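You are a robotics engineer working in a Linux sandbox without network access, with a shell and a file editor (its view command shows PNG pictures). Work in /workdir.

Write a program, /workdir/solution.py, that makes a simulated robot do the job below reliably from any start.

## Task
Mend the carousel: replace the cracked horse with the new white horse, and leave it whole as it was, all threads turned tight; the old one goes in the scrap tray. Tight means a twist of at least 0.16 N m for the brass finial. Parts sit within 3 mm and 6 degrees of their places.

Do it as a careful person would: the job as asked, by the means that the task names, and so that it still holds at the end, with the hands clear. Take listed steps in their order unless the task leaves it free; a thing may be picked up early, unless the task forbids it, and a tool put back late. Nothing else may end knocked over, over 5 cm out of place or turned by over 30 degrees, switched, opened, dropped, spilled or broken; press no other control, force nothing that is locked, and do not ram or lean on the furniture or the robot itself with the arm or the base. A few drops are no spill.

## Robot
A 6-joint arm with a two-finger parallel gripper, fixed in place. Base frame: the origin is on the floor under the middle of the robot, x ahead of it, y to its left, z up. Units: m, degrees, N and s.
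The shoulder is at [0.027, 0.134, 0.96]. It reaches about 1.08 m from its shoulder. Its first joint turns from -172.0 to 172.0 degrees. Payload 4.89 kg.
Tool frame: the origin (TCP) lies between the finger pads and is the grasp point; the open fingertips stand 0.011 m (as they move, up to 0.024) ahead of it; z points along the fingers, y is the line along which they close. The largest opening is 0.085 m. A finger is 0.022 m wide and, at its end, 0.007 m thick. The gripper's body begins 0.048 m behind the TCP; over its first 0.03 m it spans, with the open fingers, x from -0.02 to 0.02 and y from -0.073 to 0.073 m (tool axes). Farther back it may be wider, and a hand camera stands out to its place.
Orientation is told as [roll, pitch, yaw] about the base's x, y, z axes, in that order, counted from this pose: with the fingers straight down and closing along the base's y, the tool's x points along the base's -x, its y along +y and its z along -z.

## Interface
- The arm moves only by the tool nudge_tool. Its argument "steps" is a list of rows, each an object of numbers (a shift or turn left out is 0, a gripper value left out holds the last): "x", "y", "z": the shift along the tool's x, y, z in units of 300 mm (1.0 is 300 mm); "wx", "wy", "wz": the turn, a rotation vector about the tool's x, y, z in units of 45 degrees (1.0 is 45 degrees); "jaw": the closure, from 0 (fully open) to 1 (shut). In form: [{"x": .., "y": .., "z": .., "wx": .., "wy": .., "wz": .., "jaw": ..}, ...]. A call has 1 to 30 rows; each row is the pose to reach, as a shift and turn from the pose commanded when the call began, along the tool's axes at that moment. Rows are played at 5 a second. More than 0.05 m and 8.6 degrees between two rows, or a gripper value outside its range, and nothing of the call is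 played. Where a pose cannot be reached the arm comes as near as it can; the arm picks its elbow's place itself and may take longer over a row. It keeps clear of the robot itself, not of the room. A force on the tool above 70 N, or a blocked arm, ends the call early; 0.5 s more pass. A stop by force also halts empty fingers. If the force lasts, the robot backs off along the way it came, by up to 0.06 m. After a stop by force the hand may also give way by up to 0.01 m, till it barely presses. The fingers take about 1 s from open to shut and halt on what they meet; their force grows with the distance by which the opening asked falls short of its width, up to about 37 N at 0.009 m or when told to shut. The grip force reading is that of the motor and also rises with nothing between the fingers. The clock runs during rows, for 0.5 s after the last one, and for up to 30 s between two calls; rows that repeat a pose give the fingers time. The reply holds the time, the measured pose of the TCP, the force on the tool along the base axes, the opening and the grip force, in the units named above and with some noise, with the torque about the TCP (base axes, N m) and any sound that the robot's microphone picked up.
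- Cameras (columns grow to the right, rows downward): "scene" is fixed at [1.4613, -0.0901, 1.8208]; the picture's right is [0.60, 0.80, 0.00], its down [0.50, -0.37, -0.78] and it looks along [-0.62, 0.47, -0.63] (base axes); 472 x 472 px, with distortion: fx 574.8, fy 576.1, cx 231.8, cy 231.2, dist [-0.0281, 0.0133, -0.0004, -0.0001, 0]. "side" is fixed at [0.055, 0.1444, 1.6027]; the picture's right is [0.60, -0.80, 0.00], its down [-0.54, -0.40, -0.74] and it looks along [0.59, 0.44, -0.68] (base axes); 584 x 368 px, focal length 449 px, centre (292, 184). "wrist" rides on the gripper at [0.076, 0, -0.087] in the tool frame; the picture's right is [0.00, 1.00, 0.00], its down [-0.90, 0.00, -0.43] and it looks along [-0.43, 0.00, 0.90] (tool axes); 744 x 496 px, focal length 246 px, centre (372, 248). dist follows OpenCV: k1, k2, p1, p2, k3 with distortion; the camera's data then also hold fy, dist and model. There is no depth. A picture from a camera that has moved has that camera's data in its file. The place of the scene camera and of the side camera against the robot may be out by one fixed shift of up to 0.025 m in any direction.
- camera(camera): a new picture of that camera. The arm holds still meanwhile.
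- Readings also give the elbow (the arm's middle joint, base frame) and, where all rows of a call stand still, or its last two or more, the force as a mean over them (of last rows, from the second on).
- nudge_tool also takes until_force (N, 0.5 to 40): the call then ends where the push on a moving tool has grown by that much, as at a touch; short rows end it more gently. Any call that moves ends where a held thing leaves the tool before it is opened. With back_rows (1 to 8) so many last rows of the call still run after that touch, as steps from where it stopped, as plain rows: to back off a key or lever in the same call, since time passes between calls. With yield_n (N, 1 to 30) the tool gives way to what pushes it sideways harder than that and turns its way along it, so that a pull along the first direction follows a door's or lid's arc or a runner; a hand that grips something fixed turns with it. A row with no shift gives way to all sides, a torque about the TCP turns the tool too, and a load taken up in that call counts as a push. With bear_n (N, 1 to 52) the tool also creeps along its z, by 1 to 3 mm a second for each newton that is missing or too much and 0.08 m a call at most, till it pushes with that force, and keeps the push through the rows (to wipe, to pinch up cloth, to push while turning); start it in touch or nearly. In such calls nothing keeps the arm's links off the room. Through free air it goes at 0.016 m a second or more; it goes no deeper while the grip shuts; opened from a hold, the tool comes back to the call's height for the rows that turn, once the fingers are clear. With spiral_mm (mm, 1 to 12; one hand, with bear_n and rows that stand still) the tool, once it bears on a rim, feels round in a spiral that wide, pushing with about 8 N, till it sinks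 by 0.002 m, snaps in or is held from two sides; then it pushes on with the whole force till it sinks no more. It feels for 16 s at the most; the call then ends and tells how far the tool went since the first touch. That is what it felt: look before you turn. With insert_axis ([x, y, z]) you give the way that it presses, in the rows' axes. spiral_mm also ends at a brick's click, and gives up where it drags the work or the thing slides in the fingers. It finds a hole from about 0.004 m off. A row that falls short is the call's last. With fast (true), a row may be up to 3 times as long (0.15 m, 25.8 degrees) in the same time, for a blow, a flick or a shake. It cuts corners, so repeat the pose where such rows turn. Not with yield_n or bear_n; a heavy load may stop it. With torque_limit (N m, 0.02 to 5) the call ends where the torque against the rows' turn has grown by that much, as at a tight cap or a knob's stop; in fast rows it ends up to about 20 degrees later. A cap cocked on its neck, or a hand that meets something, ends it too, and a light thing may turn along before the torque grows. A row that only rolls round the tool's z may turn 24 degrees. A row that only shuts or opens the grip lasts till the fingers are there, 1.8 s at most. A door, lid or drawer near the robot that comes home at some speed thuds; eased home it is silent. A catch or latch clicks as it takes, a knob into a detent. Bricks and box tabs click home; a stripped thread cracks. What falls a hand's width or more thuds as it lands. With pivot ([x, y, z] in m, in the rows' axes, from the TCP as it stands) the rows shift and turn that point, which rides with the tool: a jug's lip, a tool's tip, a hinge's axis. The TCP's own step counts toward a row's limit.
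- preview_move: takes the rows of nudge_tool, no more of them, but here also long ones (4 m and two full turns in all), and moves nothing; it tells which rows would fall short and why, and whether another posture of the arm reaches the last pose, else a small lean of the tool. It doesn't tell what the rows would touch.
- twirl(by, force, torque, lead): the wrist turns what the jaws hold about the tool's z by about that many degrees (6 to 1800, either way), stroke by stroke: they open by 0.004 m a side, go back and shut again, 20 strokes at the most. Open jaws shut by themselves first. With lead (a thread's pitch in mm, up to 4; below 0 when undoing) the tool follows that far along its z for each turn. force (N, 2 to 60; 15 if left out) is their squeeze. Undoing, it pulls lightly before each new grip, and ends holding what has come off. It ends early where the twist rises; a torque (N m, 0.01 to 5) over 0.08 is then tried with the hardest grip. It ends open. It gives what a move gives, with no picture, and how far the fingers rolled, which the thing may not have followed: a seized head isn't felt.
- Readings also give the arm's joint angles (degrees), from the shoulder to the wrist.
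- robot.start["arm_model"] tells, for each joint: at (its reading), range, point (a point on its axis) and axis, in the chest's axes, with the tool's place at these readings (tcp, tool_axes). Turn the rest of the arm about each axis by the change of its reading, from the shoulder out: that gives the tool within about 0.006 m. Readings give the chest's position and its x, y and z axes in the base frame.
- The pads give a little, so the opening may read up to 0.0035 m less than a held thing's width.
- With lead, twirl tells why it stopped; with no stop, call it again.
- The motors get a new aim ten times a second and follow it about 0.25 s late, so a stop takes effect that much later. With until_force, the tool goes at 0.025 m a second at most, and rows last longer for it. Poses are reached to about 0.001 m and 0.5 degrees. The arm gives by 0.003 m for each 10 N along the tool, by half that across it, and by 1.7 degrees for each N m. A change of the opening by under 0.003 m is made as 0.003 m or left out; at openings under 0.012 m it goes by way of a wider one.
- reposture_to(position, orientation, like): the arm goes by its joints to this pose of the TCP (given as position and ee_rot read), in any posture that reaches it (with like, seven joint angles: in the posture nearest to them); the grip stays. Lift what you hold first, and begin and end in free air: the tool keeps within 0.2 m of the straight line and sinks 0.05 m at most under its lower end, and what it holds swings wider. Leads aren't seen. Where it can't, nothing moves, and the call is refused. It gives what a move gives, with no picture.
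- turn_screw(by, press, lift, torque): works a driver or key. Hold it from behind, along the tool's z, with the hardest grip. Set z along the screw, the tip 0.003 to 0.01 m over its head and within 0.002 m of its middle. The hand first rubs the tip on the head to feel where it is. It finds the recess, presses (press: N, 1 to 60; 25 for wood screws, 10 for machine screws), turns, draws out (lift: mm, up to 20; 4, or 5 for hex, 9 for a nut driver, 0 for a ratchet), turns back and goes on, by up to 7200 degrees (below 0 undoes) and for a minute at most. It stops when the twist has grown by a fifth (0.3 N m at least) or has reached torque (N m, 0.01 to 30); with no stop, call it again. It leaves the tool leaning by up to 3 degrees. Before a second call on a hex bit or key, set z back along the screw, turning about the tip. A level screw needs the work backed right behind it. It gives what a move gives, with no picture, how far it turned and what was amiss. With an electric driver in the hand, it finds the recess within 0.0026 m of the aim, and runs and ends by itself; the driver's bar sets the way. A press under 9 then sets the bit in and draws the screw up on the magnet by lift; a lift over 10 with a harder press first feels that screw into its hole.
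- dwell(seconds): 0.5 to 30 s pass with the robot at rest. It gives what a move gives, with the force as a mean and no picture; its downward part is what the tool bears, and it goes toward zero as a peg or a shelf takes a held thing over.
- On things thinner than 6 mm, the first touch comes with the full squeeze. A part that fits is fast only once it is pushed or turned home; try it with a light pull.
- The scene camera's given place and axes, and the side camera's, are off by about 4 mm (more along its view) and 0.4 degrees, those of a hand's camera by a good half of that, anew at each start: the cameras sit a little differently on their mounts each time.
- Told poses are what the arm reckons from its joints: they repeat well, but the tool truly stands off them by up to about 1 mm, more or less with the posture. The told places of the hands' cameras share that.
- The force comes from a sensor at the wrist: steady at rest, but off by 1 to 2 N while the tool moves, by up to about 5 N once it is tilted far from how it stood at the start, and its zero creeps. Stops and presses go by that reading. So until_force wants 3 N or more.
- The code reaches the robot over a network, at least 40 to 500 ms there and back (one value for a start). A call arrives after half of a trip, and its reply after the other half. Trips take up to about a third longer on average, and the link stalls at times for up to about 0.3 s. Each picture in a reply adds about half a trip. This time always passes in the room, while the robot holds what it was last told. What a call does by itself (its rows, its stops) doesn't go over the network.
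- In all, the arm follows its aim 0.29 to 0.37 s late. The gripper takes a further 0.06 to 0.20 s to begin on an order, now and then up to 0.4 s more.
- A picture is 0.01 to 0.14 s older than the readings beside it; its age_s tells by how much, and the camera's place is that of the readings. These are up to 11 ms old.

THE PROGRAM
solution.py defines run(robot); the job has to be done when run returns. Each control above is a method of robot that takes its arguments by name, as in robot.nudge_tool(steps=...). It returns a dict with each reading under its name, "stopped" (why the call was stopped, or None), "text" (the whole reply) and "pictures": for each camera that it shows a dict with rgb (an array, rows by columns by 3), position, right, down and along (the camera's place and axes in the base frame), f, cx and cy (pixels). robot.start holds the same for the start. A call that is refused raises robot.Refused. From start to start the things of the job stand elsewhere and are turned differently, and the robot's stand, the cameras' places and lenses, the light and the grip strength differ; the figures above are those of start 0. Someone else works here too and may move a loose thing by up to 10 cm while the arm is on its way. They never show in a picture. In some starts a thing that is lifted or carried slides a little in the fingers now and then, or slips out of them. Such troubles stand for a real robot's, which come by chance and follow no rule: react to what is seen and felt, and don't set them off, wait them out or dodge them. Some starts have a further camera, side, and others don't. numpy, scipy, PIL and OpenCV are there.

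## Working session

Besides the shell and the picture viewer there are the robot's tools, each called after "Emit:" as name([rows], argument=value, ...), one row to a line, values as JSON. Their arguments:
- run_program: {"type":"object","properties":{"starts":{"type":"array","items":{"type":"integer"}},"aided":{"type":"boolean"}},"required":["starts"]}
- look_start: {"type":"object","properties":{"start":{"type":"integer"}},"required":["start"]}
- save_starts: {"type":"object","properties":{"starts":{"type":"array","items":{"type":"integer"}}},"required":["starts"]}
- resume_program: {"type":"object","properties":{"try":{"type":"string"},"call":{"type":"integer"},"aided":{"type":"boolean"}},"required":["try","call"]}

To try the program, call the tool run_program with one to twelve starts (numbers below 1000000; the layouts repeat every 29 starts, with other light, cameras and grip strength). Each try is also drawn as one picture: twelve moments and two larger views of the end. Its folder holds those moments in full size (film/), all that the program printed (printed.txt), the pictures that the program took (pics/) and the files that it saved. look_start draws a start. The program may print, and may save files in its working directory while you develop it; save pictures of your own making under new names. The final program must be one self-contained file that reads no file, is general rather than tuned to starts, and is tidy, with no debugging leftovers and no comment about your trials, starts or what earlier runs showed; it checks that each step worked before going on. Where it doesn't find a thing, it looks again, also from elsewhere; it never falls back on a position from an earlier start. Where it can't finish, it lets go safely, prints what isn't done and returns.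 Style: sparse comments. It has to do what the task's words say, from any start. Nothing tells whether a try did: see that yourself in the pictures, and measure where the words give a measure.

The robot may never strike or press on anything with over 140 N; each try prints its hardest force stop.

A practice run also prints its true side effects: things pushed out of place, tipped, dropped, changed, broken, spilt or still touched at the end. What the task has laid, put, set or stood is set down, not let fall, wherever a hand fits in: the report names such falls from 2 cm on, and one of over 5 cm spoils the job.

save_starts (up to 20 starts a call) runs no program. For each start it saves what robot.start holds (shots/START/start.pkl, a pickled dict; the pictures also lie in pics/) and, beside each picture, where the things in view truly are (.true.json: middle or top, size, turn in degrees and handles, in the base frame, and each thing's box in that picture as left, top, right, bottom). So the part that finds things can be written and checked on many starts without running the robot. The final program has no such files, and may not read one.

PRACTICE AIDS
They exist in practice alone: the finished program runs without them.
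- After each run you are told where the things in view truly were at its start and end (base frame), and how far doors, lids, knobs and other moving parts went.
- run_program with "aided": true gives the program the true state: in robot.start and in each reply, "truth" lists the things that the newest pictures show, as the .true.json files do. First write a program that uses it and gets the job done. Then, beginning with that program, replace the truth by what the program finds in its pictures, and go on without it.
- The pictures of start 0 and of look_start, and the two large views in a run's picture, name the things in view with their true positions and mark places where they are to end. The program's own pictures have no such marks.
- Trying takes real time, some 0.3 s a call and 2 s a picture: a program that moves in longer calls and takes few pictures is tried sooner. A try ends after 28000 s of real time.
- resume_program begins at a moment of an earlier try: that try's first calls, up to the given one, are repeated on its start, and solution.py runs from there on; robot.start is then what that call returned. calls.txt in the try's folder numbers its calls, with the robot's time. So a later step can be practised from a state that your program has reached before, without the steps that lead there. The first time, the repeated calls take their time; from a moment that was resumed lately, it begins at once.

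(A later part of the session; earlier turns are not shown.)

```bash
cd /workdir && ls runs | tail -20; sed -n 236,330p runs/019_start4/printed.txt | cut -c1-220
```

```text
018_start10
018_start11
018_start15
018_start17
018_start18
018_start19
018_start2
018_start3
018_start5
018_start6
018_start7
018_start9
019_start13
019_start19
019_start2
019_start21
019_start22
019_start24
019_start4
019_start9
  #185 352.2 screw_on.bring_finial.sight.travel.go [0.3763, 0.7708, 0.8558] [-0.1, 0.0, 67.6] F[-0.5, -0.3, 0.4] T0.02 w0.0452 g0 q6 -9  
LOOK v36 #186 352.2 screw_on.bring_finial.sight.look [0.3763, 0.7708, 0.8558] [-0.1, 0.0, 67.6]
SPOT finial v36 [375.9 771.  800.2] yaw 154.5 lean 0.0 sup 0.95  TRUE [0.375, 0.771, 0.815] yaw 179.0 tilt 0 z [0.8, 0.83]
  #187 353.9 screw_on.bring_finial.grip.settle.go [0.3763, 0.7709, 0.8458] [-0.1, 0.0, 67.6] F[-0.8, 0.3, 0.3] T0.01 w0.0452 g0 q6 -9  
  #188 355.8 screw_on.bring_finial.grip.touch [0.3757, 0.7713, 0.8262] [-0.1, 0.0, 67.6] F[-0.7, 0.3, 0.6] T0.02 w0.0452 g0 q6 -9  
  #189 357.5 screw_on.bring_finial.grip.jaws [0.3757, 0.7713, 0.8264] [-0.1, 0.0, 67.6] F[-0.7, 0.23, 0.36] T0.00 w0.0252 g37 q6 -9  
  #190 359.2 screw_on.bring_finial.go [0.3758, 0.7712, 0.838] [-0.1, 0.0, 67.6] F[-0.2, -0.1, -1.2] T-0.02 w0.0252 g37 q6 -9  
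  #191 362.7 screw_on.bring_finial.carry.go [0.4837, 0.6948, 1.0091] [0.0, -0.1, 67.7] F[-0.7, 0.2, -0.1] T0.02 w0.0000 g30 q6 -18 stopped in row 12: the held thing left the tool ['heard: thud']
Could not screw the finial tight: stopped in row 12: the held thing left the tool; the commanded pose is now the measured one.
  #192 365.4 recover.feel [0.4838, 0.6947, 1.009] [-0.1, 0.0, 67.6] F[-0.43, 0.53, -0.26] T0.00 w0.0000 g30 q6 -18  
LOOK v37 #193 365.4 recover.look [0.4838, 0.6947, 1.009] [-0.1, 0.0, 67.6]
  #194 367.6 recover.jaws [0.4838, 0.6947, 1.009] [-0.1, 0.0, 67.6] F[-0.44, 0.58, -0.24] T0.00 w0.0241 g0 q6 -18  
  #195 369.2 recover.go [0.4836, 0.6949, 1.0291] [-0.1, 0.0, 67.6] F[-0.6, 0.1, -0.3] T0.00 w0.0241 g0 q6 -18  
  #196 373.5 screw_on.bring_finial.stand_finial.locate.close_ups.travel.go [0.4318, 0.6771, 0.9051] [0.1, -30.0, 18.7] F[-0.6, -1.0, 0.2] T0.07 w0.0449 g0 q6 34  
LOOK v38 #197 373.5 screw_on.bring_finial.stand_finial.locate.close_ups.look [0.4318, 0.6771, 0.9051] [0.1, -30.0, 18.7]
  #198 379.8 screw_on.bring_finial.stand_finial.locate.close_ups.travel.go [0.4746, 0.7113, 0.918] [-0.1, 9.7, 118.8] F[-0.7, 0.2, 0.2] T0.02 w0.0449 g0 q6 -65  
LOOK v39 #199 379.8 screw_on.bring_finial.stand_finial.locate.close_ups.look [0.4746, 0.7113, 0.918] [-0.1, 9.7, 118.8]
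  #200 387.1 screw_on.bring_finial.stand_finial.locate.close_ups.travel.go [0.4661, 0.7014, 0.9183] [-0.1, -10.1, -21.4] F[-0.7, 0.1, -0.2] T0.00 w0.0449 g0 q6 75  
LOOK v40 #201 387.1 screw_on.bring_finial.stand_finial.locate.close_ups.look [0.4661, 0.7014, 0.9183] [-0.1, -10.1, -21.4]
SIGHTINGS finial ['v38', 'v39', 'v40'] near [484. 695. 810.] 0.34 [453. 708. 818.] lean 24 course -134 | 0.32 [453. 708. 819.] lean 24 course -131  TRUE [0.458, 0.705, 0.809] yaw -80.0 tilt 123 z [0.788, 0.83]
  #202 393.2 screw_on.bring_finial.stand_finial.locate.close_ups.travel.go [0.4408, 0.723, 0.9183] [0.0, -9.9, -38.9] F[-0.6, 0.1, 0.1] T0.01 w0.0449 g0 q6 95  
LOOK v41 #203 393.2 screw_on.bring_finial.stand_finial.locate.close_ups.look [0.4408, 0.723, 0.9183] [0.0, -9.9, -38.9]
  #204 398.5 screw_on.bring_finial.stand_finial.locate.close_ups.travel.go [0.4368, 0.7036, 0.9186] [0.1, -9.9, 20.8] F[-0.5, 0.0, 0.3] T0.00 w0.0449 g0 q6 33  
LOOK v42 #205 398.5 screw_on.bring_finial.stand_finial.locate.close_ups.look [0.4368, 0.7036, 0.9186] [0.1, -9.9, 20.8]
  #206 404.2 screw_on.bring_finial.stand_finial.locate.close_ups.travel.go [0.4516, 0.7292, 0.9183] [0.0, 9.9, 100.8] F[-0.9, -0.3, 0.3] T0.04 w0.0449 g0 q6 -46  
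LOOK v43 #207 404.2 screw_on.bring_finial.stand_finial.locate.close_ups.look [0.4516, 0.7292, 0.9183] [0.0, 9.9, 100.8]
SIGHTINGS finial ['v41', 'v42', 'v43'] near [455. 711. 810.] 0.52 [454. 710. 820.] lean 1 course -98 | 0.51 [454. 710. 820.] lean 1 course -67  TRUE [0.458, 0.705, 0.809] yaw -80.0 tilt 123 z [0.788, 0.83]
  #208 413.3 screw_on.bring_finial.stand_finial.pick_up.travel.go [0.4538, 0.7108, 0.8561] [-0.1, -0.1, -0.1] F[-0.3, 0.1, 0.2] T0.01 w0.0388 g0 q6 52  
  #209 414.6 screw_on.bring_finial.stand_finial.pick_up.grip.settle.go [0.4538, 0.7106, 0.8457] [-0.1, 0.0, -0.1] F[-0.8, 0.1, 0.2] T0.01 w0.0388 g0 q6 52  
  #210 416.5 screw_on.bring_finial.stand_finial.pick_up.grip.touch [0.4541, 0.711, 0.8264] [-0.1, -0.1, -0.1] F[-0.7, -0.5, 0.0] T0.02 w0.0388 g0 q6 52  
  #211 418.0 screw_on.bring_finial.stand_finial.pick_up.grip.jaws [0.4541, 0.7109, 0.8266] [-0.1, -0.1, -0.1] F[-0.41, -0.39, 0.26] T0.02 w0.0269 g37 q6 52  
  #212 419.7 screw_on.bring_finial.stand_finial.pick_up.go [0.4543, 0.7106, 0.8384] [-0.1, -0.1, -0.1] F[-0.6, -0.7, -0.9] T-0.01 w0.0269 g37 q6 52  
LAY finial [450.5 755.9 800. ] yaw -90.0 lean 0.0 sup -1.00 course 0
  #213 422.4 screw_on.bring_finial.stand_finial.lay.carry.go [0.4502, 0.7562, 0.8464] [-0.2, -0.1, 8.0] F[-0.3, 0.3, -0.2] T0.01 w0.0269 g36 q6 46  
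LOOK v44 #214 422.4 screw_on.bring_finial.stand_finial.lay.look [0.4502, 0.7562, 0.8464] [-0.2, -0.1, 8.0]
HAND finial [450.1 756.1 825.2] yaw -90.0 lean 0.1 sup -1.00 moved [0. 0. 0.]  TRUE [0.454, 0.752, 0.829] yaw -63.0 tilt 124 z [0.807, 0.851]
  #215 424.1 screw_on.bring_finial.stand_finial.lay.go [0.4506, 0.7563, 0.8351] [-0.2, -0.1, 8.0] F[-0.6, 0.1, -0.8] T0.01 w0.0269 g37 q6 46  
  #216 426.3 screw_on.bring_finial.stand_finial.lay.touch [0.4503, 0.7563, 0.8264] [-0.3, -0.1, 8.0] F[-1.1, -0.2, 0.5] T0.03 w0.0269 g37 q6 46 stopped in row 7: TOUCH 
  #217 427.8 screw_on.bring_finial.stand_finial.lay.release.jaws [0.4503, 0.7562, 0.8264] [-0.3, -0.1, 8.0] F[-1.01, -0.33, 0.34] T0.02 w0.0408 g0 q6 46  
  #218 429.3 screw_on.bring_finial.stand_finial.lay.release.go [0.4502, 0.7558, 0.8569] [-0.3, -0.1, 8.0] F[-0.6, 0.6, -0.1] T0.00 w0.0408 g0 q6 46  
  #219 431.0 screw_on.bring_finial.stand_finial.locate.close_ups.travel.go [0.4317, 0.7557, 0.9185] [-0.1, -9.9, 2.8] F[-1.0, -0.2, -0.2] T-0.02 w0.0449 g0 q6 54  
LOOK v45 #220 431.0 screw_on.bring_finial.stand_finial.locate.close_ups.look [0.4317, 0.7557, 0.9185] [-0.1, -9.9, 2.8]
  #221 436.3 screw_on.bring_finial.stand_finial.locate.close_ups.travel.go [0.4416, 0.7395, 0.9185] [-0.1, -10.1, 62.8] F[-0.8, 0.1, 0.2] T-0.01 w0.0449 g0 q6 -10  
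LOOK v46 #222 436.3 screw_on.bring_finial.stand_finial.locate.close_ups.look [0.4416, 0.7395, 0.9185] [-0.1, -10.1, 62.8]
  #223 442.0 screw_on.bring_finial.stand_finial.locate.close_ups.travel.go [0.4352, 0.7673, 0.9178] [0.1, 9.8, 142.8] F[-0.5, -0.2, 0.1] T0.03 w0.0449 g0 q6 -85  
LOOK v47 #224 442.0 screw_on.bring_finial.stand_finial.locate.close_ups.look [0.4352, 0.7673, 0.9178] [0.1, 9.8, 142.8]
SIGHTINGS finial ['v45', 'v46', 'v47'] near [450. 756. 810.] 0.66 [462. 758. 807.] lean 125 course -64 | 0.64 [462. 758. 808.] lean 125 course -63  TRUE [0.461, 0.758, 0.809] yaw -3.0 tilt 121 z [0.786, 0.832]
  #225 451.6 screw_on.bring_finial.stand_finial.pick_up.travel.go [0.4528, 0.7655, 1.0598] [4.7, -3.5, -12.4] F[-0.7, -0.3, 0.5] T0.00 w0.0388 g0 q6 66  
  #226 455.5 screw_on.bring_finial.stand_finial.pick_up.travel.go [0.4583, 0.7653, 0.8561] [0.3, -0.1, -63.6] F[-0.6, 0.4, 0.3] T0.01 w0.0388 g0 q6 117  
  #227 456.8 screw_on.bring_finial.stand_finial.pick_up.grip.settle.go [0.4581, 0.7652, 0.8459] [0.3, -0.1, -63.6] F[-0.5, -0.1, 0.0] T0.01 w0.0388 g0 q6 117  
  #228 458.7 screw_on.bring_finial.stand_finial.pick_up.grip.touch [0.4581, 0.7655, 0.8262] [0.3, -0.1, -63.6] F[-1.0, 0.6, 0.4] T0.00 w0.0388 g0 q6 117  
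  #229 460.2 screw_on.bring_finial.stand_finial.pick_up.grip.jaws [0.4582, 0.7655, 0.8262] [-0.2, -0.2, -63.6] F[-0.6, 0.41, 0.21] T0.01 w0.0245 g37 q6 117  
  #230 461.9 screw_on.bring_finial.stand_finial.pick_up.go [0.4582, 0.7653, 0.8381] [-0.2, -0.2, -63.6] F[-0.5, -0.3, -1.0] T0.01 w0.0245 g37 q6 117  
LAY finial [445.2 756.8 812. ] yaw -10.0 lean 80.0 sup -1.00 course -10
  #231 465.4 screw_on.bring_finial.stand_finial.lay.carry.go [0.4407, 0.7578, 0.8472] [-0.3, -44.5, -9.9] F[-0.53, -1.3, -0.8] T0.11 w0.0245 g37 q6 70  
LOOK v48 #232 465.4 screw_on.bring_finial.stand_finial.lay.look [0.4407, 0.7578, 0.8472] [-0.3, -44.5, -9.9]
HAND finial [444.7 757.  836.9] yaw -10.6 lean 80.4 sup -1.00 moved [0. 0. 0.]  TRUE [0.458, 0.755, 0.84] yaw 92.0 tilt 77 z [0.819, 0.861]
  #233 467.1 screw_on.bring_finial.stand_finial.lay.go [0.4415, 0.7572, 0.8362] [-0.2, -45.0, -10.0] F[-0.9, -1.3, -0.9] T0.16 w0.0245 g37 q6 70  
  #234 469.4 screw_on.bring_finial.stand_finial.lay.touch [0.4411, 0.7578, 0.8259] [-0.2, -45.0, -10.0] F[-0.8, -1.4, -0.9] T0.16 w0.0245 g37 q6 70  
  #235 470.9 screw_on.bring_finial.stand_finial.lay.release.jaws [0.4411, 0.7578, 0.826] [-0.2, -45.0, -10.0] F[-0.83, -1.15, -0.41] T0.15 w0.0415 g0 q6 70  
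  #236 472.6 screw_on.bring_finial.stand_finial.lay.release.go [0.4202, 0.7615, 0.8468] [-0.2, -45.0, -10.0] F[-0.7, -1.2, -0.9] T0.14 w0.0415 g0 q6 72  
  #237 475.1 screw_on.bring_finial.stand_finial.locate.close_ups.travel.go [0.4312, 0.7544, 0.9186] [0.2, -9.9, 2.7] F[-0.9, 0.3, -0.5] T-0.03 w0.0456 g0 q6 54  
LOOK v49 #238 475.1 screw_on.bring_finial.stand_finial.locate.close_ups.look [0.4312, 0.7544, 0.9186] [0.2, -9.9, 2.7]
  #239 480.4 screw_on.bring_finial.stand_finial.locate.close_ups.travel.go [0.4424, 0.7391, 0.9185] [0.1, -9.9, 62.7] F[-0.7, -0.3, 0.1] T0.00 w0.0456 g0 q6 -10  
LOOK v50 #240 480.4 screw_on.bring_finial.stand_finial.locate.close_ups.look [0.4424, 0.7391, 0.9185] [0.1, -9.9, 62.7]
  #241 486.1 screw_on.bring_finial.stand_finial.locate.close_ups.travel.go [0.4352, 0.7679, 0.9181] [-0.2, 10.1, 142.8] F[-0.8, -0.3, 0.2] T0.03 w0.0456 g0 q6 -85  
LOOK v51 #242 486.1 screw_on.bring_finial.stand_finial.locate.close_ups.look [0.4352, 0.7679, 0.9181] [-0.2, 10.1, 142.8]
SIGHTINGS finial ['v49', 'v50', 'v51'] near [451. 756. 810.] 0.78 [462. 753. 813.] lean 94 course -9 | 0.76 [462. 753. 813.] lean 94 course -9  TRUE [0.462, 0.753, 0.813] yaw 80.0 tilt 90 z [0.795, 0.831]
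  #243 495.9 screw_on.bring_finial.stand_finial.pick_up.travel.go [0.4529, 0.7543, 0.9923] [2.0, -0.5, -9.4] F[-0.1, -0.3, -0.4] T0.02 w0.0394 g0 q6 63  
  #244 497.8 screw_on.bring_finial.stand_finial.pick_up.travel.go [0.4533, 0.7549, 0.8559] [0.3, 0.2, -9.4] F[-0.8, -0.2, 0.1] T0.02 w0.0394 g0 q6 63  
  #245 499.1 screw_on.bring_finial.stand_finial.pick_up.grip.settle.go [0.4534, 0.7545, 0.8468] [-0.1, -0.2, -9.4] F[-1.0, -0.1, 0.2] T0.02 w0.0394 g0 q6 63  
  #246 500.4 screw_on.bring_finial.stand_finial.pick_up.grip.settle.go [0.4533, 0.7546, 0.8468] [-0.1, -0.2, -9.4] F[-0.8, 0.1, 0.2] T0.01 w0.0394 g0 q6 63  
  #247 501.7 screw_on.bring_finial.stand_finial.pick_up.grip.settle.go [0.4534, 0.7549, 0.8457] [-0.1, -0.2, -9.4] F[-0.7, -0.3, -0.2] T0.01 w0.0394 g0 q6 63  
  #248 503.6 screw_on.bring_finial.stand_finial.pick_up.grip.touch [0.4528, 0.7548, 0.8261] [0.2, 0.2, -8.9] F[-0.8, -0.1, 0.5] T0.01 w0.0394 g0 q6 62  
  #249 505.3 screw_on.bring_finial.stand_finial.pick_up.grip.jaws [0.4528, 0.7547, 0.8263] [0.2, 0.2, -8.9] F[-0.66, -0.22, 0.45] T0.01 w0.0245 g36 q6 62  
  #250 507.0 screw_on.bring_finial.stand_finial.pick_up.go [0.4527, 0.7545, 0.8381] [0.2, 0.2, -8.9] F[-1.1, 0.3, -0.7] T0.00 w0.0245 g37 q6 62  
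LAY finial [448.6 761.  812. ] yaw -70.0 lean 80.0 sup -1.00 course -70
Could not screw the finial tight: a pose is out of reach.
  #251 509.8 recover.feel [0.4528, 0.7547, 0.8389] [0.2, 0.2, -8.9] F[-1.01, 0.28, -1.1] T0.01 w0.0245 g37 q6 62  
LOOK v52 #252 509.8 recover.look [0.4528, 0.7547, 0.8389] [0.2, 0.2, -8.9]
HAND finial [447.6 755.6 826.2] yaw 170.8 lean 93.7 sup -1.00 moved [0. 0. 0.]  TRUE [0.462, 0.753, 0.825] yaw 81.0 tilt 90 z [0.807, 0.843]
  #253 511.8 recover.go [0.4527, 0.7545, 0.8588] [0.2, 0.2, -8.9] F[-0.7, -0.3, -0.7] T0.00 w0.0000 g15 q6 62 stopped in row 4: the held thing left the tool 
LAY finial [448.6 761.  812. ] yaw -70.0 lean 80.0 sup -1.00 course -70
Could not screw the finial tight: a pose is out of reach.
  #254 515.1 recover.feel [0.4527, 0.7545, 0.8587] [0.2, 0.2, -8.9] F[-0.71, -0.14, -0.54] T-0.01 w0.0000 g30 q6 62  
LOOK v53 #255 515.1 recover.look [0.4527, 0.7545, 0.8587] [0.2, 0.2, -8.9]
  #256 517.1 recover.jaws [0.4527, 0.7544, 0.8587] [0.2, 0.2, -8.9] F[-0.67, -0.13, -0.53] T0.00 w0.0241 g0 q6 62  
  #257 518.8 recover.go [0.4525, 0.7545, 0.8789] [0.2, 0.2, -8.9] F[-0.7, 0.6, -0.4] T0.01 w0.0241 g0 q6 62  
  #258 520.6 screw_on.bring_finial.stand_finial.locate.close_ups.travel.go [0.4338, 0.7534, 0.9182] [0.0, -10.1, 2.5] F[-0.9, -0.7, 0.0] T0.01 w0.0449 g0 q6 54  
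LOOK v54 #259 520.6 screw_on.bring_finial.stand_finial.locate.close_ups.look [0.4338, 0.7534, 0.9182] [0.0, -10.1, 2.5]
  #260 526.0 screw_on.bring_finial.stand_finial.locate.close_ups.travel.go [0.4439, 0.7376, 0.9186] [-0.1, -10.0, 62.6] F[-1.2, -0.5, -0.1] T-0.01 w0.0449 g0 q6 -10  
LOOK v55 #261 526.0 screw_on.bring_finial.stand_finial.locate.close_ups.look [0.4439, 0.7376, 0.9186] [-0.1, -10.0, 62.6]
  #262 531.7 screw_on.bring_finial.stand_finial.locate.close_ups.travel.go [0.438, 0.7662, 0.9181] [0.0, 10.0, 142.5] F[-0.4, 0.5, 0.1] T0.02 w0.0449 g0 q6 -85  
LOOK v56 #263 531.7 screw_on.bring_finial.stand_finial.locate.close_ups.look [0.438, 0.7662, 0.9181] [0.0, 10.0, 142.5]
SIGHTINGS finial ['v54', 'v55', 'v56'] near [453. 754. 810.] 0.81 [474. 721. 813.] lean 92 course 23 | 0.81 [474. 721. 813.] lean 92 course 23  TRUE [0.474, 0.72, 0.813] yaw -67.0 tilt 90 z [0.796, 0.829]
```

```bash
cd /workdir && sed -n 330,620p runs/019_start4/printed.txt | grep -E "^(SIGHT|LAY|Could|HAND|Not|CPU)|pick_up.grip.jaws|lay.release.jaws" | cut -c1-230; grep -n MOUNT runs/019_start4/printed.txt; tail -30 runs/019_start4/printed.txt | cut -c1-200 | tail -8
```

```text
SIGHTINGS finial ['v54', 'v55', 'v56'] near [453. 754. 810.] 0.81 [474. 721. 813.] lean 92 course 23 | 0.81 [474. 721. 813.] lean 92 course 23  TRUE [0.474, 0.72, 0.813] yaw -67.0 tilt 90 z [0.796, 0.829]
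  #268 548.2 screw_on.bring_finial.stand_finial.pick_up.grip.jaws [0.459, 0.7147, 0.8283] [-0.2, -30.2, 22.8] F[-0.99, -0.89, 0.45] T0.02 w0.0252 g37 q6 30  
LAY finial [445.2 756.8 812. ] yaw -10.0 lean 80.0 sup -1.00 course -10
HAND finial [445.5 757.1 836.6] yaw -9.9 lean 80.1 sup -1.00 moved [0. 0. 0.]  TRUE [0.46, 0.755, 0.839] yaw -95.0 tilt 78 z [0.82, 0.858]
  #274 558.8 screw_on.bring_finial.stand_finial.lay.release.jaws [0.4413, 0.7573, 0.8274] [-0.2, -41.7, -10.4] F[-1.09, -1.05, 0.02] T0.15 w0.0408 g0 q6 71  
SIGHTINGS finial ['v58', 'v59', 'v60'] near [451. 756. 810.] 0.74 [469. 752. 807.] lean 126 course -4 | 0.72 [469. 752. 807.] lean 127 course -4  TRUE [0.469, 0.752, 0.809] yaw -109.0 tilt 123 z [0.787, 0.832]
  #286 590.2 screw_on.bring_finial.stand_finial.pick_up.grip.jaws [0.4615, 0.752, 0.8264] [0.1, 0.1, -3.9] F[-0.49, 0.0, 0.99] T0.01 w0.0252 g36 q6 57  
LAY finial [450.5 760.3 818.6] yaw 90.0 lean 126.5 sup -1.00 course -90
HAND finial [450.5 760.7 843.6] yaw 90.2 lean 126.4 sup -1.00 moved [0. 0. 0.]  TRUE [0.451, 0.75, 0.836] yaw 165.0 tilt 123 z [0.814, 0.859]
  #292 601.9 screw_on.bring_finial.stand_finial.lay.release.jaws [0.4508, 0.7554, 0.8265] [0.0, 0.0, -90.0] F[-0.43, 0.38, 0.72] T0.01 w0.0408 g0 q6 144  
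SIGHTINGS finial ['v62', 'v63', 'v64'] near [451. 755. 810.] 0.74 [457. 748. 808.] lean 127 course -111 | 0.72 [457. 748. 808.] lean 127 course -111  TRUE [0.456, 0.748, 0.809] yaw 165.0 tilt 121 z [0.788, 0.83]
  #305 636.6 screw_on.bring_finial.stand_finial.pick_up.grip.jaws [0.4596, 0.7551, 0.8265] [-0.4, 0.1, 69.0] F[0.01, 0.26, 0.65] T0.00 w0.0245 g37 q6 -16  
LAY finial [445.2 756.8 812. ] yaw -10.0 lean 80.0 sup -1.00 course -10
HAND finial [445.1 756.5 837.3] yaw -9.9 lean 80.1 sup -1.00 moved [0. 0. 0.]  TRUE [0.459, 0.754, 0.841] yaw -105.0 tilt 74 z [0.822, 0.86]
  #311 648.6 screw_on.bring_finial.stand_finial.lay.release.jaws [0.4413, 0.7572, 0.8261] [-0.6, 47.0, 170.1] F[-0.86, -1.02, -0.19] T0.13 w0.0415 g0 q6 -111  
SIGHTINGS finial ['v66', 'v67', 'v68'] near [451. 756. 810.] 0.77 [473. 752. 808.] lean 125 course -7 | 0.77 [473. 752. 808.] lean 125 course -7  TRUE [0.473, 0.752, 0.809] yaw -91.0 tilt 123 z [0.788, 0.83]
  #322 678.2 screw_on.bring_finial.stand_finial.pick_up.grip.jaws [0.4656, 0.7533, 0.8257] [0.0, 0.0, -6.5] F[-0.16, 0.38, 0.94] T0.00 w0.0245 g37 q6 59  
LAY finial [445.2 756.8 812. ] yaw -10.0 lean 80.0 sup -1.00 course -10
HAND finial [445.5 756.8 837.1] yaw -11.4 lean 79.8 sup -1.00 moved [0. 0. 0.]  TRUE [0.458, 0.755, 0.84] yaw -104.0 tilt 75 z [0.821, 0.859]
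  #328 688.0 screw_on.bring_finial.stand_finial.lay.release.jaws [0.4416, 0.7572, 0.8259] [0.0, -44.4, -10.0] F[-0.86, -0.75, -0.24] T0.10 w0.0415 g0 q6 70  
SIGHTINGS finial ['v70', 'v71', 'v72'] near [450. 756. 810.] 0.68 [464. 753. 821.] lean 9 course -110 | 0.65 [464. 753. 821.] lean 9 course -111  TRUE [0.471, 0.752, 0.809] yaw -92.0 tilt 123 z [0.788, 0.83]
  #339 715.3 screw_on.bring_finial.stand_finial.pick_up.grip.jaws [0.4647, 0.7546, 0.8264] [-0.1, 0.0, -180.0] F[-0.4, 0.23, 0.68] T0.00 w0.0245 g37 q6 -127  
LAY finial [450.5 755.9 800. ] yaw -90.0 lean 0.0 sup -1.00 course 0
HAND finial [450.2 755.9 824.7] yaw -90.2 lean 0.1 sup -1.00 moved [0. 0. 0.]  TRUE [0.455, 0.758, 0.828] yaw -62.0 tilt 121 z [0.807, 0.849]
  #345 724.9 screw_on.bring_finial.stand_finial.lay.release.jaws [0.4501, 0.7559, 0.8267] [-0.1, -0.1, -160.0] F[-0.45, 0.62, 0.76] T0.01 w0.0415 g0 q6 -146  
SIGHTINGS finial ['v74', 'v75', 'v76'] near [450. 756. 810.] 0.69 [455. 757. 808.] lean 125 course 16 | 0.61 [446. 756. 822.] lean 10 course 131  TRUE [0.454, 0.758, 0.809] yaw -62.0 tilt 121 z [0.788, 0.83]
  #357 760.8 screw_on.bring_finial.stand_finial.pick_up.grip.jaws [0.4474, 0.7547, 0.8266] [0.0, 0.0, -164.6] F[-0.37, 0.59, 0.74] T-0.01 w0.0245 g36 q6 -142  
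LAY finial [445.2 756.8 812. ] yaw -10.0 lean 80.0 sup -1.00 course -10
HAND finial [445.4 756.7 831.4] yaw -10.3 lean 75.5 sup 0.82 moved [ 0.7 -0.2 -5.8]  TRUE [0.459, 0.755, 0.839] yaw -103.0 tilt 80 z [0.821, 0.857]
  #363 771.5 screw_on.bring_finial.stand_finial.lay.release.jaws [0.4419, 0.7573, 0.8264] [-0.5, 40.8, 169.1] F[-0.75, -0.74, 0.4] T0.08 w0.0415 g0 q6 -109  
Could not screw the finial tight: the finial does not stand up.
SIGHTINGS finial ['v78', 'v79', 'v80'] near [450. 756. 810.] 0.71 [468. 754. 807.] lean 126 course -7 | 0.70 [468. 754. 807.] lean 126 course -6  TRUE [0.467, 0.753, 0.809] yaw -92.0 tilt 123 z [0.788, 0.83]
  #378 809.6 screw_on.bring_finial.stand_finial.pick_up.grip.jaws [0.4553, 0.7549, 0.8287] [0.1, 19.9, 173.0] F[-0.38, -0.01, 0.53] T0.01 w0.0245 g37 q6 -116  
LAY finial [446.6 758.1 818.3] yaw 150.0 lean 125.5 sup -1.00 course -30
HAND finial [446.5 758.8 843.2] yaw 150.1 lean 125.7 sup -1.00 moved [0. 0. 0.]  TRUE [0.456, 0.754, 0.836] yaw -111.0 tilt 121 z [0.815, 0.857]
  #384 820.0 screw_on.bring_finial.stand_finial.lay.release.jaws [0.4466, 0.7587, 0.8286] [-0.3, 19.8, 149.9] F[-0.34, -0.05, 0.76] T0.04 w0.0408 g0 q6 -90  
SIGHTINGS finial ['v82', 'v83', 'v84'] near [451. 756. 810.] 0.78 [457. 754. 808.] lean 123 course -28 | 0.77 [457. 753. 808.] lean 123 course -28  TRUE [0.457, 0.754, 0.809] yaw -111.0 tilt 121 z [0.788, 0.83]
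  #395 844.5 screw_on.bring_finial.stand_finial.pick_up.grip.jaws [0.4502, 0.7576, 0.8261] [0.1, -0.1, -27.9] F[-0.05, 0.74, 0.96] T-0.01 w0.0245 g37 q6 82  
LAY finial [445.2 756.8 812. ] yaw -10.0 lean 80.0 sup -1.00 course -10
HAND finial [445.  756.8 836.8] yaw -9.6 lean 80.2 sup -1.00 moved [0. 0. 0.]  TRUE [0.458, 0.754, 0.84] yaw -104.0 tilt 78 z [0.822, 0.858]
  #401 854.9 screw_on.bring_finial.stand_finial.lay.release.jaws [0.4414, 0.7576, 0.8261] [-0.2, -43.6, -9.8] F[-0.22, -0.54, -0.12] T0.10 w0.0415 g0 q6 70  
SIGHTINGS finial ['v86', 'v87', 'v88'] near [451. 756. 810.] 0.71 [463. 753. 821.] lean 8 course -106 | 0.68 [463. 753. 821.] lean 7 course -107  TRUE [0.47, 0.753, 0.809] yaw -91.0 tilt 123 z [0.788, 0.83]
  #413 886.5 screw_on.bring_finial.stand_finial.pick_up.grip.jaws [0.4574, 0.7546, 0.8285] [-0.1, -30.0, 0.1] F[-0.23, -0.65, 0.44] T0.02 w0.0245 g37 q6 57  
LAY finial [450.5 755.9 800. ] yaw -90.0 lean 0.0 sup -1.00 course 0
HAND finial [450.7 755.9 825.1] yaw -89.9 lean 0.1 sup -1.00 moved [0. 0. 0.]  TRUE [0.455, 0.757, 0.826] yaw -66.0 tilt 123 z [0.805, 0.847]
  #419 895.6 screw_on.bring_finial.stand_finial.lay.release.jaws [0.4443, 0.754, 0.8304] [-0.2, -30.0, 15.9] F[-0.27, -0.42, 0.89] T0.00 w0.0408 g0 q6 40  
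SIGHTINGS finial ['v90', 'v91', 'v92'] near [450. 756. 810.] 0.65 [447. 756. 821.] lean 7 course 135 | 0.65 [447. 756. 821.] lean 8 course 147  TRUE [0.455, 0.757, 0.809] yaw -66.0 tilt 121 z [0.788, 0.83]
  #430 920.2 screw_on.bring_finial.stand_finial.pick_up.grip.jaws [0.4485, 0.7549, 0.8264] [0.1, 0.0, 179.9] F[0.32, 0.61, 0.56] T0.00 w0.0272 g38 q6 -126  
LAY finial [450.5 755.9 800. ] yaw -90.0 lean 0.0 sup -1.00 course 0
HAND finial [449.9 755.7 824.4] yaw -89.8 lean 0.1 sup -1.00 moved [0. 0. 0.]  TRUE [0.444, 0.759, 0.827] yaw 69.0 tilt 121 z [0.806, 0.848]
  #437 936.3 screw_on.bring_finial.stand_finial.lay.release.jaws [0.4508, 0.7559, 0.8261] [0.2, -0.1, -44.6] F[-0.31, 0.83, 0.61] T-0.01 w0.0415 g0 q6 98  
SIGHTINGS finial ['v94', 'v95', 'v96'] near [451. 756. 810.] 0.64 [452. 755. 820.] lean 5 course 176 | 0.64 [452. 755. 820.] lean 4 course -178  TRUE [0.447, 0.76, 0.809] yaw 51.0 tilt 121 z [0.788, 0.83]
  #448 966.2 screw_on.bring_finial.stand_finial.pick_up.grip.jaws [0.4532, 0.7556, 0.8263] [0.0, -0.1, -179.9] F[-0.53, 0.93, 0.93] T0.00 w0.0269 g36 q6 -127  
LAY finial [450.5 755.9 800. ] yaw -90.0 lean 0.0 sup -1.00 course 0
HAND finial [450.6 755.8 824.7] yaw -90.0 lean 0.2 sup -1.00 moved [0. 0. 0.]  TRUE [0.447, 0.75, 0.828] yaw 152.0 tilt 123 z [0.808, 0.848]
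  #455 983.5 screw_on.bring_finial.stand_finial.lay.release.jaws [0.4504, 0.7559, 0.8264] [-0.1, -0.3, -85.6] F[-0.47, 0.44, 0.54] T0.01 w0.0408 g0 q6 139  
SIGHTINGS finial ['v98', 'v99', 'v100'] near [450. 756. 810.] 0.37 [456. 746. 817.] lean 19 course -87 | 0.34 [456. 748. 817.] lean 5 course -133  TRUE [0.451, 0.745, 0.809] yaw 160.0 tilt 123 z [0.786, 0.832]
SIGHTINGS finial ['v101', 'v102', 'v103'] near [400. 788. 810.] 0.75 [451. 745. 808.] lean 128 course -147 | 0.74 [451. 745. 808.] lean 128 course -147  TRUE [0.451, 0.745, 0.809] yaw 160.0 tilt 123 z [0.786, 0.832]
SIGHTINGS finial ['v104', 'v105', 'v106'] near [440. 568. 810.] 0.16 [508. 654. 846.] lean 152 course 82 | 0.15 [555. 596. 841.] lean 149 course 23  TRUE [0.451, 0.745, 0.809] yaw 160.0 tilt 123 z [0.786, 0.832]
SIGHTINGS finial ['v107', 'v108', 'v109'] near [720. 608. 810.] 0.22 [609. 630. 844.] lean 69 course -44 | 0.21 [609. 631. 843.] lean 64 course -36  TRUE [0.451, 0.745, 0.809] yaw 160.0 tilt 123 z [0.786, 0.832]
SIGHTINGS finial ['v110'] near [660. 828. 810.] 0.29 [602. 691. 817.] lean 157 course 161 | 0.25 [610. 693. 813.] lean 84 course 170  TRUE [0.451, 0.745, 0.809] yaw 160.0 tilt 123 z [0.786, 0.832]
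SIGHTINGS finial ['v111'] near [160. 768. 810.]   TRUE [0.451, 0.745, 0.809] yaw 160.0 tilt 123 z [0.786, 0.832]
SIGHTINGS finial ['v112', 'v113', 'v114'] near [160. 568. 810.]   TRUE [0.451, 0.745, 0.809] yaw 160.0 tilt 123 z [0.786, 0.832]
SIGHTINGS finial ['v115'] near [960. 568. 810.] 0.65 [852. 899. 843.] lean 80 course -95 | 0.56 [853. 902. 842.] lean 79 course -96  TRUE [0.451, 0.745, 0.809] yaw 160.0 tilt 123 z [0.786, 0.832]
Could not screw the finial tight: the finial is not found.
Not done: screw the finial tight.
CPU 66
18:MOUNT [-2.    0.31  0.28] [-0.14  0.   -0.08] [560.5 640.9 933.5] yaw -44.5 lean 0.0 sup 0.87 facing 90.0 front 0.481 back 0.896
Could not screw the finial tight: the finial is not found.
  #493 1099.4 recover.feel [0.88, 0.5175, 0.9744] [0.0, -29.9, 32.4] F[-0.46, 0.12, 0.51] T-0.03 w0.0449 g0 q6 -8  
  #494 1100.5 recover.jaws [0.88, 0.5175, 0.9744] [0.0, -29.9, 32.4] F[-0.46, 0.13, 0.49] T-0.05 w0.0449 g0 q6 -8  
  #495 1102.2 recover.go [0.8802, 0.5176, 0.9943] [0.0, -29.9, 32.4] F[-0.5, -0.4, 0.1] T-0.03 w0.0449 g0 q6 -8  
  #496 1106.1 finish.travel.go [0.4861, 0.5466, 1.1695] [-0.1, 0.1, 71.8] F[0.5, 1.1, 0.3] T-0.02 w0.0449 g0 q6 -31  
Not done: screw the finial tight.
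CPU 66
--------------------------------------------------------------------------------------------------------------------------------------------------------------------------------------------------------
```

```bash
cd /workdir && ls runs | sed 's/_start.*//' | uniq -c | tr '\n' ' '; echo; grep -H "left the tool" runs/*/printed.txt | grep -v injected | grep -E ":  #|^[^:]*:[ ]*[0-9#]" | sed 's#runs/##; s#/printed.txt##' | cut -c1-210
```

```text
      1 003       1 004       1 005       1 006       1 007       1 008       1 009       1 010       3 011       3 012       4 013       1 014      12 015       6 016       6 017      12 018       8 019 
013_start0:  #77 131.3 unscrew.travel.go.follow.play [0.4892, 0.7045, 1.0326] [0.0, 0.3, 165.2] F[0.6, -0.3, -0.1] T0.02 w0.0000 g29 q6 -116 stopped in row 6: the held thing left the tool; the commanded pose is
015_start4:  #68 139.3 unscrew.travel.go.follow.play [0.3418, 0.7798, 1.0327] [0.0, -0.3, 71.1] F[0.0, 0.4, 0.3] T0.00 w0.0000 g30 q6 -10 stopped in row 18: the held thing left the tool; the commanded pose is n
017_start0:  #60 112.0 remove_finial.go [0.5728, 0.6854, 1.0336] [0.1, 0.0, -155.7] F[0.4, -1.4, 0.2] T-0.01 w0.0132 g31 q6 -160 stopped in row 5: the held thing left the tool 
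017_start13:  #67 140.4 remove_finial.park.carry.go [0.4275, 0.6705, 1.0274] [0.1, -0.2, 129.2] F[0.7, -0.5, 0.8] T0.00 w0.0000 g31 q6 -78 stopped in row 12: the held thing left the tool ['heard: thud']
017_start13:  #102 206.6 scrap_old.round_carousel.carry.go [0.3555, 0.557, 0.9583] [-0.4, -34.2, 87.9] F[-0.3, 0.1, 0.0] T0.01 w0.0000 g32 q6 -42 stopped in row 8: the held thing left the tool 
017_start8:  #137 269.6 close_canopy.take_canopy.go [0.3419, 0.6868, 0.886] [0.1, -15.1, 67.9] F[-0.7, -0.1, -2.0] T0.00 w0.0000 g10 q6 -11 stopped in row 4: the held thing left the tool 
018_start11:  #148 251.7 close_canopy.take_canopy.go [0.3796, 0.782, 0.8858] [-0.1, -15.2, 67.8] F[-0.9, -0.7, -0.7] T-0.02 w0.0000 g9 q6 -10 stopped in row 4: the held thing left the tool 
019_start22:  #153 254.7 close_canopy.carry.go [0.5696, 0.6663, 1.0706] [0.3, -15.0, 52.5] F[0.1, 0.1, -0.1] T0.02 w0.0000 g25 q6 -10 stopped in row 12: the held thing left the tool ['heard: thud']
019_start4:  #191 362.7 screw_on.bring_finial.carry.go [0.4837, 0.6948, 1.0091] [0.0, -0.1, 67.7] F[-0.7, 0.2, -0.1] T0.02 w0.0000 g30 q6 -18 stopped in row 12: the held thing left the tool ['heard: thud']
019_start4:  #253 511.8 recover.go [0.4527, 0.7545, 0.8588] [0.2, 0.2, -8.9] F[-0.7, -0.3, -0.7] T0.00 w0.0000 g15 q6 62 stopped in row 4: the held thing left the tool 
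```

```bash
cd /workdir && grep -H "^HAND" runs/01[2-9]*/printed.txt | awk -F'moved' '{split($2,a,"[][]"); n=split(a[2],b," "); if (b[1]*b[1]+b[2]*b[2]+b[3]*b[3] > 6) print}' | sed 's#runs/##; s#/printed.txt##' | cut -c1-200 | head -50
```

```text
015_start8:HAND canopy [309.9 701.5 826.4] yaw 26.2 lean 0.2 sup 0.78 moved [-0.1 -0.2 -3. ]  TRUE [0.309, 0.701, 0.853] yaw -4.0 tilt 0 z [0.825, 0.881]
015_start8:HAND canopy [514.8 638.9 988.3] yaw 10.8 lean 0.6 sup 0.79 moved [-0.8 -1.4 -5.2]  TRUE [0.514, 0.639, 1.015] yaw -19.0 tilt 1 z [0.986, 1.044]
016_start8:HAND cracked horse [498.6 589.2 850.7] yaw -17.9 lean 1.1 sup 0.78 moved [  0.1  -0.4 -12.7]  TRUE [0.499, 0.589, 0.902] yaw -19.0 tilt 0 z [0.851, 0.952]
017_start0:HAND finial [491.3 574.  816.1] yaw 54.5 lean 1.9 sup 0.85 moved [-1.1 -1.1 -9.3]  TRUE [0.493, 0.575, 0.828] yaw -3.0 tilt 1 z [0.812, 0.843]
017_start4:HAND cracked horse [356.  672.5 837.2] yaw 179.5 lean 76.3 sup 0.91 moved [ 0.9 -1.2 -3.3]  TRUE [0.355, 0.624, 0.851] yaw 180.0 tilt 75 z [0.829, 0.872]
017_start4:HAND cracked horse [355.1 675.1 861.2] yaw -179.7 lean 91.1 sup 0.76 moved [-0.8 -0.9  6.3]  TRUE [0.354, 0.625, 0.861] yaw -179.0 tilt 97 z [0.847, 0.875]
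017_start8:HAND finial [ 512.6  636.1 1003.2] yaw -124.4 lean 1.0 sup 0.54 moved [-1.3 -0.2 -4.6]  TRUE [0.514, 0.636, 1.023] yaw -179.0 tilt 1 z [1.007, 1.038]
018_start11:HAND new horse [652.4 584.5 812.8] yaw -23.9 lean 0.2 sup 0.88 moved [ -1.1   0.  -11.4]  TRUE [0.654, 0.584, 0.864] yaw -24.0 tilt 0 z [0.813, 0.914]
018_start5:HAND finial [ 468.7  578.5 1003.7] yaw -124.0 lean 3.0 sup 0.53 moved [-0.7 -0.4 -2.9]  TRUE [0.469, 0.58, 1.022] yaw -150.0 tilt 0 z [1.007, 1.037]
019_start13:HAND finial [ 451.   726.8 1002.4] yaw 0.0 lean 1.9 sup 0.55 moved [ 1.3  0.3 -3.7]  TRUE [0.449, 0.727, 1.021] yaw -167.0 tilt 0 z [1.006, 1.036]
019_start19:HAND finial [ 622.4  593.5 1004.3] yaw -0.0 lean 5.1 sup 0.51 moved [ 0.4  0.7 -2.8]  TRUE [0.622, 0.593, 1.022] yaw 170.0 tilt 0 z [1.007, 1.037]
019_start19:HAND canopy [467.3 692.5 821. ] yaw 14.1 lean 0.2 sup 0.77 moved [-0.5  0.  -3.9]  TRUE [0.467, 0.693, 0.849] yaw -16.0 tilt 0 z [0.821, 0.876]
019_start19:HAND cracked horse [395.8 573.  829.8] yaw -170.7 lean 86.2 sup 0.88 moved [ 0.7 -1.3 -6.6]  TRUE [0.403, 0.523, 0.834] yaw -170.0 tilt 86 z [0.823, 0.846]
019_start4:HAND cracked horse [301.2 639.1 831.3] yaw -114.0 lean 88.1 sup 0.88 moved [ 0.7 -0.  -4.9]  TRUE [0.347, 0.618, 0.835] yaw -113.0 tilt 88 z [0.823, 0.846]
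019_start4:HAND finial [445.4 756.7 831.4] yaw -10.3 lean 75.5 sup 0.82 moved [ 0.7 -0.2 -5.8]  TRUE [0.459, 0.755, 0.839] yaw -103.0 tilt 80 z [0.821, 0.857]
019_start9:HAND finial [ 524.1  711.7 1006.7] yaw -37.2 lean 0.2 sup 0.49 moved [ 0.4  1.2 -3.4]  TRUE [0.522, 0.71, 1.025] yaw -140.0 tilt 0 z [1.01, 1.04]
019_start9:HAND finial [ 521.7  710.6 1007.4] yaw 157.6 lean 1.6 sup 0.56 moved [ 0.1  0.9 -3. ]  TRUE [0.52, 0.71, 1.025] yaw -25.0 tilt 0 z [1.01, 1.04]
```

```bash
cd /workdir && grep -n -E "scrap_old|MOUNT|LAY|SPOT tray|SIGHT|HAND cracked" runs/019_start21/printed.txt | cut -c1-230 | head -50; ls runs/019_start21 | head -60 | tr '\n' ' '; grep -rn "leant" runs/*/*.txt | cut -c1-250 | head
```

```text
16:SPOT tray v00 [305.3 565.7 799.9] yaw -0.1 lean 0.0 sup 0.79  TRUE [0.305, 0.565, 0.804] yaw 0.0 tilt None z None
18:MOUNT [-1.68  1.09  1.78] [ 0.09 -0.02 -0.14] [513.9 625.8 934.5] yaw 12.1 lean 0.0 sup 0.86 facing 90.0 front 0.436 back 0.846
22:SPOT tray v05 [304.7 567.5 799.9] yaw -0.2 lean 0.0 sup 0.84  TRUE [0.305, 0.565, 0.804] yaw 0.0 tilt None z None
81:LAY finial [268.9 710.8 800. ] yaw -0.1 lean 0.0 sup -1.00 course 0
94:SPOT tray v09 [305.3 565.7 799.9] yaw -0.2 lean 0.0 sup 0.75  TRUE [0.305, 0.565, 0.804] yaw 0.0 tilt None z None
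106:LAY canopy [388.9 755.8 800. ] yaw 24.8 lean 0.0 sup -1.00 course 0
119:  #95 168.4 scrap_old.take_old.in_socket.sight.travel.go [0.5673, 0.5682, 0.9749] [0.1, -34.9, 132.1] F[0.4, -0.1, 1.7] T0.03 w0.0201 g0 q6 -108  
120:LOOK v15 #96 168.4 scrap_old.take_old.in_socket.sight.look [0.5673, 0.5682, 0.9749] [0.1, -34.9, 132.1]
123:  #97 169.7 scrap_old.take_old.grip.settle.go [0.5609, 0.5739, 0.9629] [0.1, -34.8, 132.6] F[1.1, 0.2, 1.9] T0.06 w0.0201 g0 q6 -107  
124:  #98 170.8 scrap_old.take_old.grip.settle.go [0.561, 0.5739, 0.963] [0.1, -34.9, 132.6] F[1.4, 0.1, 1.9] T0.08 w0.0201 g0 q6 -107  
125:  #99 171.9 scrap_old.take_old.grip.settle.go [0.562, 0.5733, 0.9629] [0.1, -34.9, 132.6] F[1.2, 0.2, 1.7] T0.07 w0.0201 g0 q6 -107  
126:  #100 173.8 scrap_old.take_old.grip.touch [0.5537, 0.5827, 0.9466] [0.1, -34.9, 132.6] F[1.1, -0.2, 1.5] T0.06 w0.0201 g0 q6 -106  
127:  #101 175.4 scrap_old.take_old.grip.jaws [0.5537, 0.5826, 0.9466] [0.1, -34.9, 132.1] F[1.38, -0.05, 1.91] T0.07 w0.0040 g27 q6 -106  
128:  #102 177.1 scrap_old.take_old.go [0.5536, 0.5826, 0.9694] [0.1, -34.9, 132.1] F[0.9, 0.4, 1.2] T0.05 w0.0040 g27 q6 -106  
129:LOOK v16 #103 177.1 scrap_old.take_old.look [0.5536, 0.5826, 0.9694] [0.1, -34.9, 132.1]
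130:HAND cracked horse [547.6 588.6 864.1] yaw 42.5 lean 0.6 sup 0.85 moved [-0.   0.4  0.1]  TRUE [0.548, 0.589, 0.914] yaw 42.0 tilt 0 z [0.864, 0.965]
131:  #104 178.8 scrap_old.take_old.go [0.5081, 0.5269, 0.9691] [-0.5, -35.1, 131.9] F[0.6, 0.9, 1.2] T0.09 w0.0040 g26 q6 -108  
132:  #105 182.5 scrap_old.carry.go [0.3107, 0.5585, 0.953] [-0.5, -35.2, 131.9] F[0.63, 0.05, 1.21] T0.04 w0.0040 g27 q6 -93  
133:LOOK v17 #106 182.5 scrap_old.look [0.3107, 0.5585, 0.953] [-0.5, -35.2, 131.9]
134:HAND cracked horse [304.8 565.4 847.7] yaw 42.3 lean 0.7 sup 0.84 moved [-0.2 -0.2 -0.1]  TRUE [0.306, 0.566, 0.898] yaw 42.0 tilt 0 z [0.847, 0.949]
135:SPOT tray v17 [305.5 564.3 799.8] yaw -0.0 lean 0.0 sup 0.63  TRUE [0.305, 0.565, 0.804] yaw 0.0 tilt None z None
136:LAY cracked horse [268.4 517.1 812.2] yaw -38.3 lean 90.0 sup -1.00 course 52
137:  #107 187.4 scrap_old.lay.carry.go [0.333, 0.6002, 0.8452] [-0.9, 55.4, 51.7] F[2.7, 1.4, -1.5] T-0.16 w0.0040 g27 q6 1  
138:LOOK v18 #108 187.4 scrap_old.lay.look [0.333, 0.6002, 0.8452] [-0.9, 55.4, 51.7]
139:HAND cracked horse [268.9 517.6 836.5] yaw -37.7 lean 90.3 sup 0.83 moved [ 0.6  0.7 -0.7]  TRUE [0.3, 0.556, 0.837] yaw -38.0 tilt 90 z [0.829, 0.845]
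140:  #109 188.7 scrap_old.lay.go [0.3339, 0.5988, 0.8358] [0.2, 55.0, 52.1] F[3.6, 1.4, -2.2] T-0.21 w0.0040 g27 q6 1  
141:  #110 190.4 scrap_old.lay.touch [0.3346, 0.6005, 0.834] [0.2, 54.4, 52.0] F[4.1, 1.0, -2.4] T-0.30 w0.0040 g26 q6 1  ['the forearm leant on something, up to 34 N', 'hardest press of base, trunk or arm so far: 34 N']
142:  #111 191.5 scrap_old.lay.release.jaws [0.3344, 0.6001, 0.834] [0.0, 54.3, 51.8] F[4.09, 1.04, -2.18] T-0.27 w0.0201 g0 q6 1  ['the forearm leant on something, up to 34 N', 'hardest press of base, trunk or arm so far: 34 N']
143:  #112 192.8 scrap_old.lay.release.go [0.3482, 0.6185, 0.8462] [1.4, 52.1, 53.0] F[3.6, 1.0, -3.0] T-0.25 w0.0201 g0 q6 0  ['the forearm leant on something, up to 33 N', 'hardest press of base, trunk or arm so far: 34 N']
144:  #113 197.8 scrap_old.locate.close_ups.travel.go [0.2993, 0.5486, 0.9185] [-0.1, -10.0, 66.4] F[-0.6, 0.0, 1.4] T0.00 w0.0450 g0 q6 -14  ['hardest press of base, trunk or arm so far: 34 N']
145:LOOK v19 #114 197.8 scrap_old.locate.close_ups.look [0.2993, 0.5486, 0.9185] [-0.1, -10.0, 66.4]
146:  #115 202.7 scrap_old.locate.close_ups.travel.go [0.2882, 0.5631, 0.918] [0.0, -9.9, 6.6] F[0.0, 0.5, 1.1] T0.00 w0.0450 g0 q6 51  ['hardest press of base, trunk or arm so far: 34 N']
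147:LOOK v20 #116 202.7 scrap_old.locate.close_ups.look [0.2882, 0.5631, 0.918] [0.0, -9.9, 6.6]
148:  #117 209.1 scrap_old.locate.close_ups.travel.go [0.318, 0.5502, 0.9183] [0.1, -9.9, 126.4] F[0.4, 0.6, 0.9] T0.03 w0.0450 g0 q6 -78  ['hardest press of base, trunk or arm so far: 34 N']
149:LOOK v21 #118 209.1 scrap_old.locate.close_ups.look [0.318, 0.5502, 0.9183] [0.1, -9.9, 126.4]
150:SIGHTINGS cracked horse ['v19', 'v20', 'v21'] near [307. 566. 810.] 0.81 [296. 557. 811.] lean 90 course 48 | 0.81 [296. 557. 811.] lean 90 course 48  TRUE [0.296, 0.556, 0.811] yaw -42.0 tilt 90 z [0.804, 0.819]
188:SPOT tray v28 [305.2 565.3 799.9] yaw -0.2 lean 0.0 sup 0.73  TRUE [0.305, 0.565, 0.804] yaw 0.0 tilt None z None
220:SIGHTINGS finial ['v33', 'v34', 'v35'] near [269. 712. 810.] 0.73 [269. 711. 816.] lean 0 course 74 | 0.73 [269. 711. 816.] lean 1 course 70  TRUE [0.269, 0.711, 0.815] yaw -117.0 tilt 0 z [0.8, 0.83]
calls.txt film film.png pics printed.txt solution.py v00.pkl v01.pkl v02.pkl v03.pkl v04.pkl v05.pkl v06.pkl v07.pkl v08.pkl v09.pkl v10.pkl v11.pkl v12.pkl v13.pkl v14.pkl v15.pkl v16.pkl v17.pkl v18.pkl v19.pkl v20.pkl v21.pkl v22.pkl v23.pkl v24.pkl v25.pkl v26.pkl v27.pkl v28.pkl v29.pkl v30.pkl v31.pkl v32.pkl v33.pkl v34.pkl v35.pkl v36.pkl v37.pkl runs/019_start21/printed.txt:141:  #110 190.4 scrap_old.lay.touch [0.3346, 0.6005, 0.834] [0.2, 54.4, 52.0] F[4.1, 1.0, -2.4] T-0.30 w0.0040 g26 q6 1  ['the forearm leant on something, up to 34 N', 'hardest press of base, trunk or arm so far: 34 N']
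runs/019_start21/printed.txt:142:  #111 191.5 scrap_old.lay.release.jaws [0.3344, 0.6001, 0.834] [0.0, 54.3, 51.8] F[4.09, 1.04, -2.18] T-0.27 w0.0201 g0 q6 1  ['the forearm leant on something, up to 34 N', 'hardest press of base, trunk or arm so far
runs/019_start21/printed.txt:143:  #112 192.8 scrap_old.lay.release.go [0.3482, 0.6185, 0.8462] [1.4, 52.1, 53.0] F[3.6, 1.0, -3.0] T-0.25 w0.0201 g0 q6 0  ['the forearm leant on something, up to 33 N', 'hardest press of base, trunk or arm so far: 34
```

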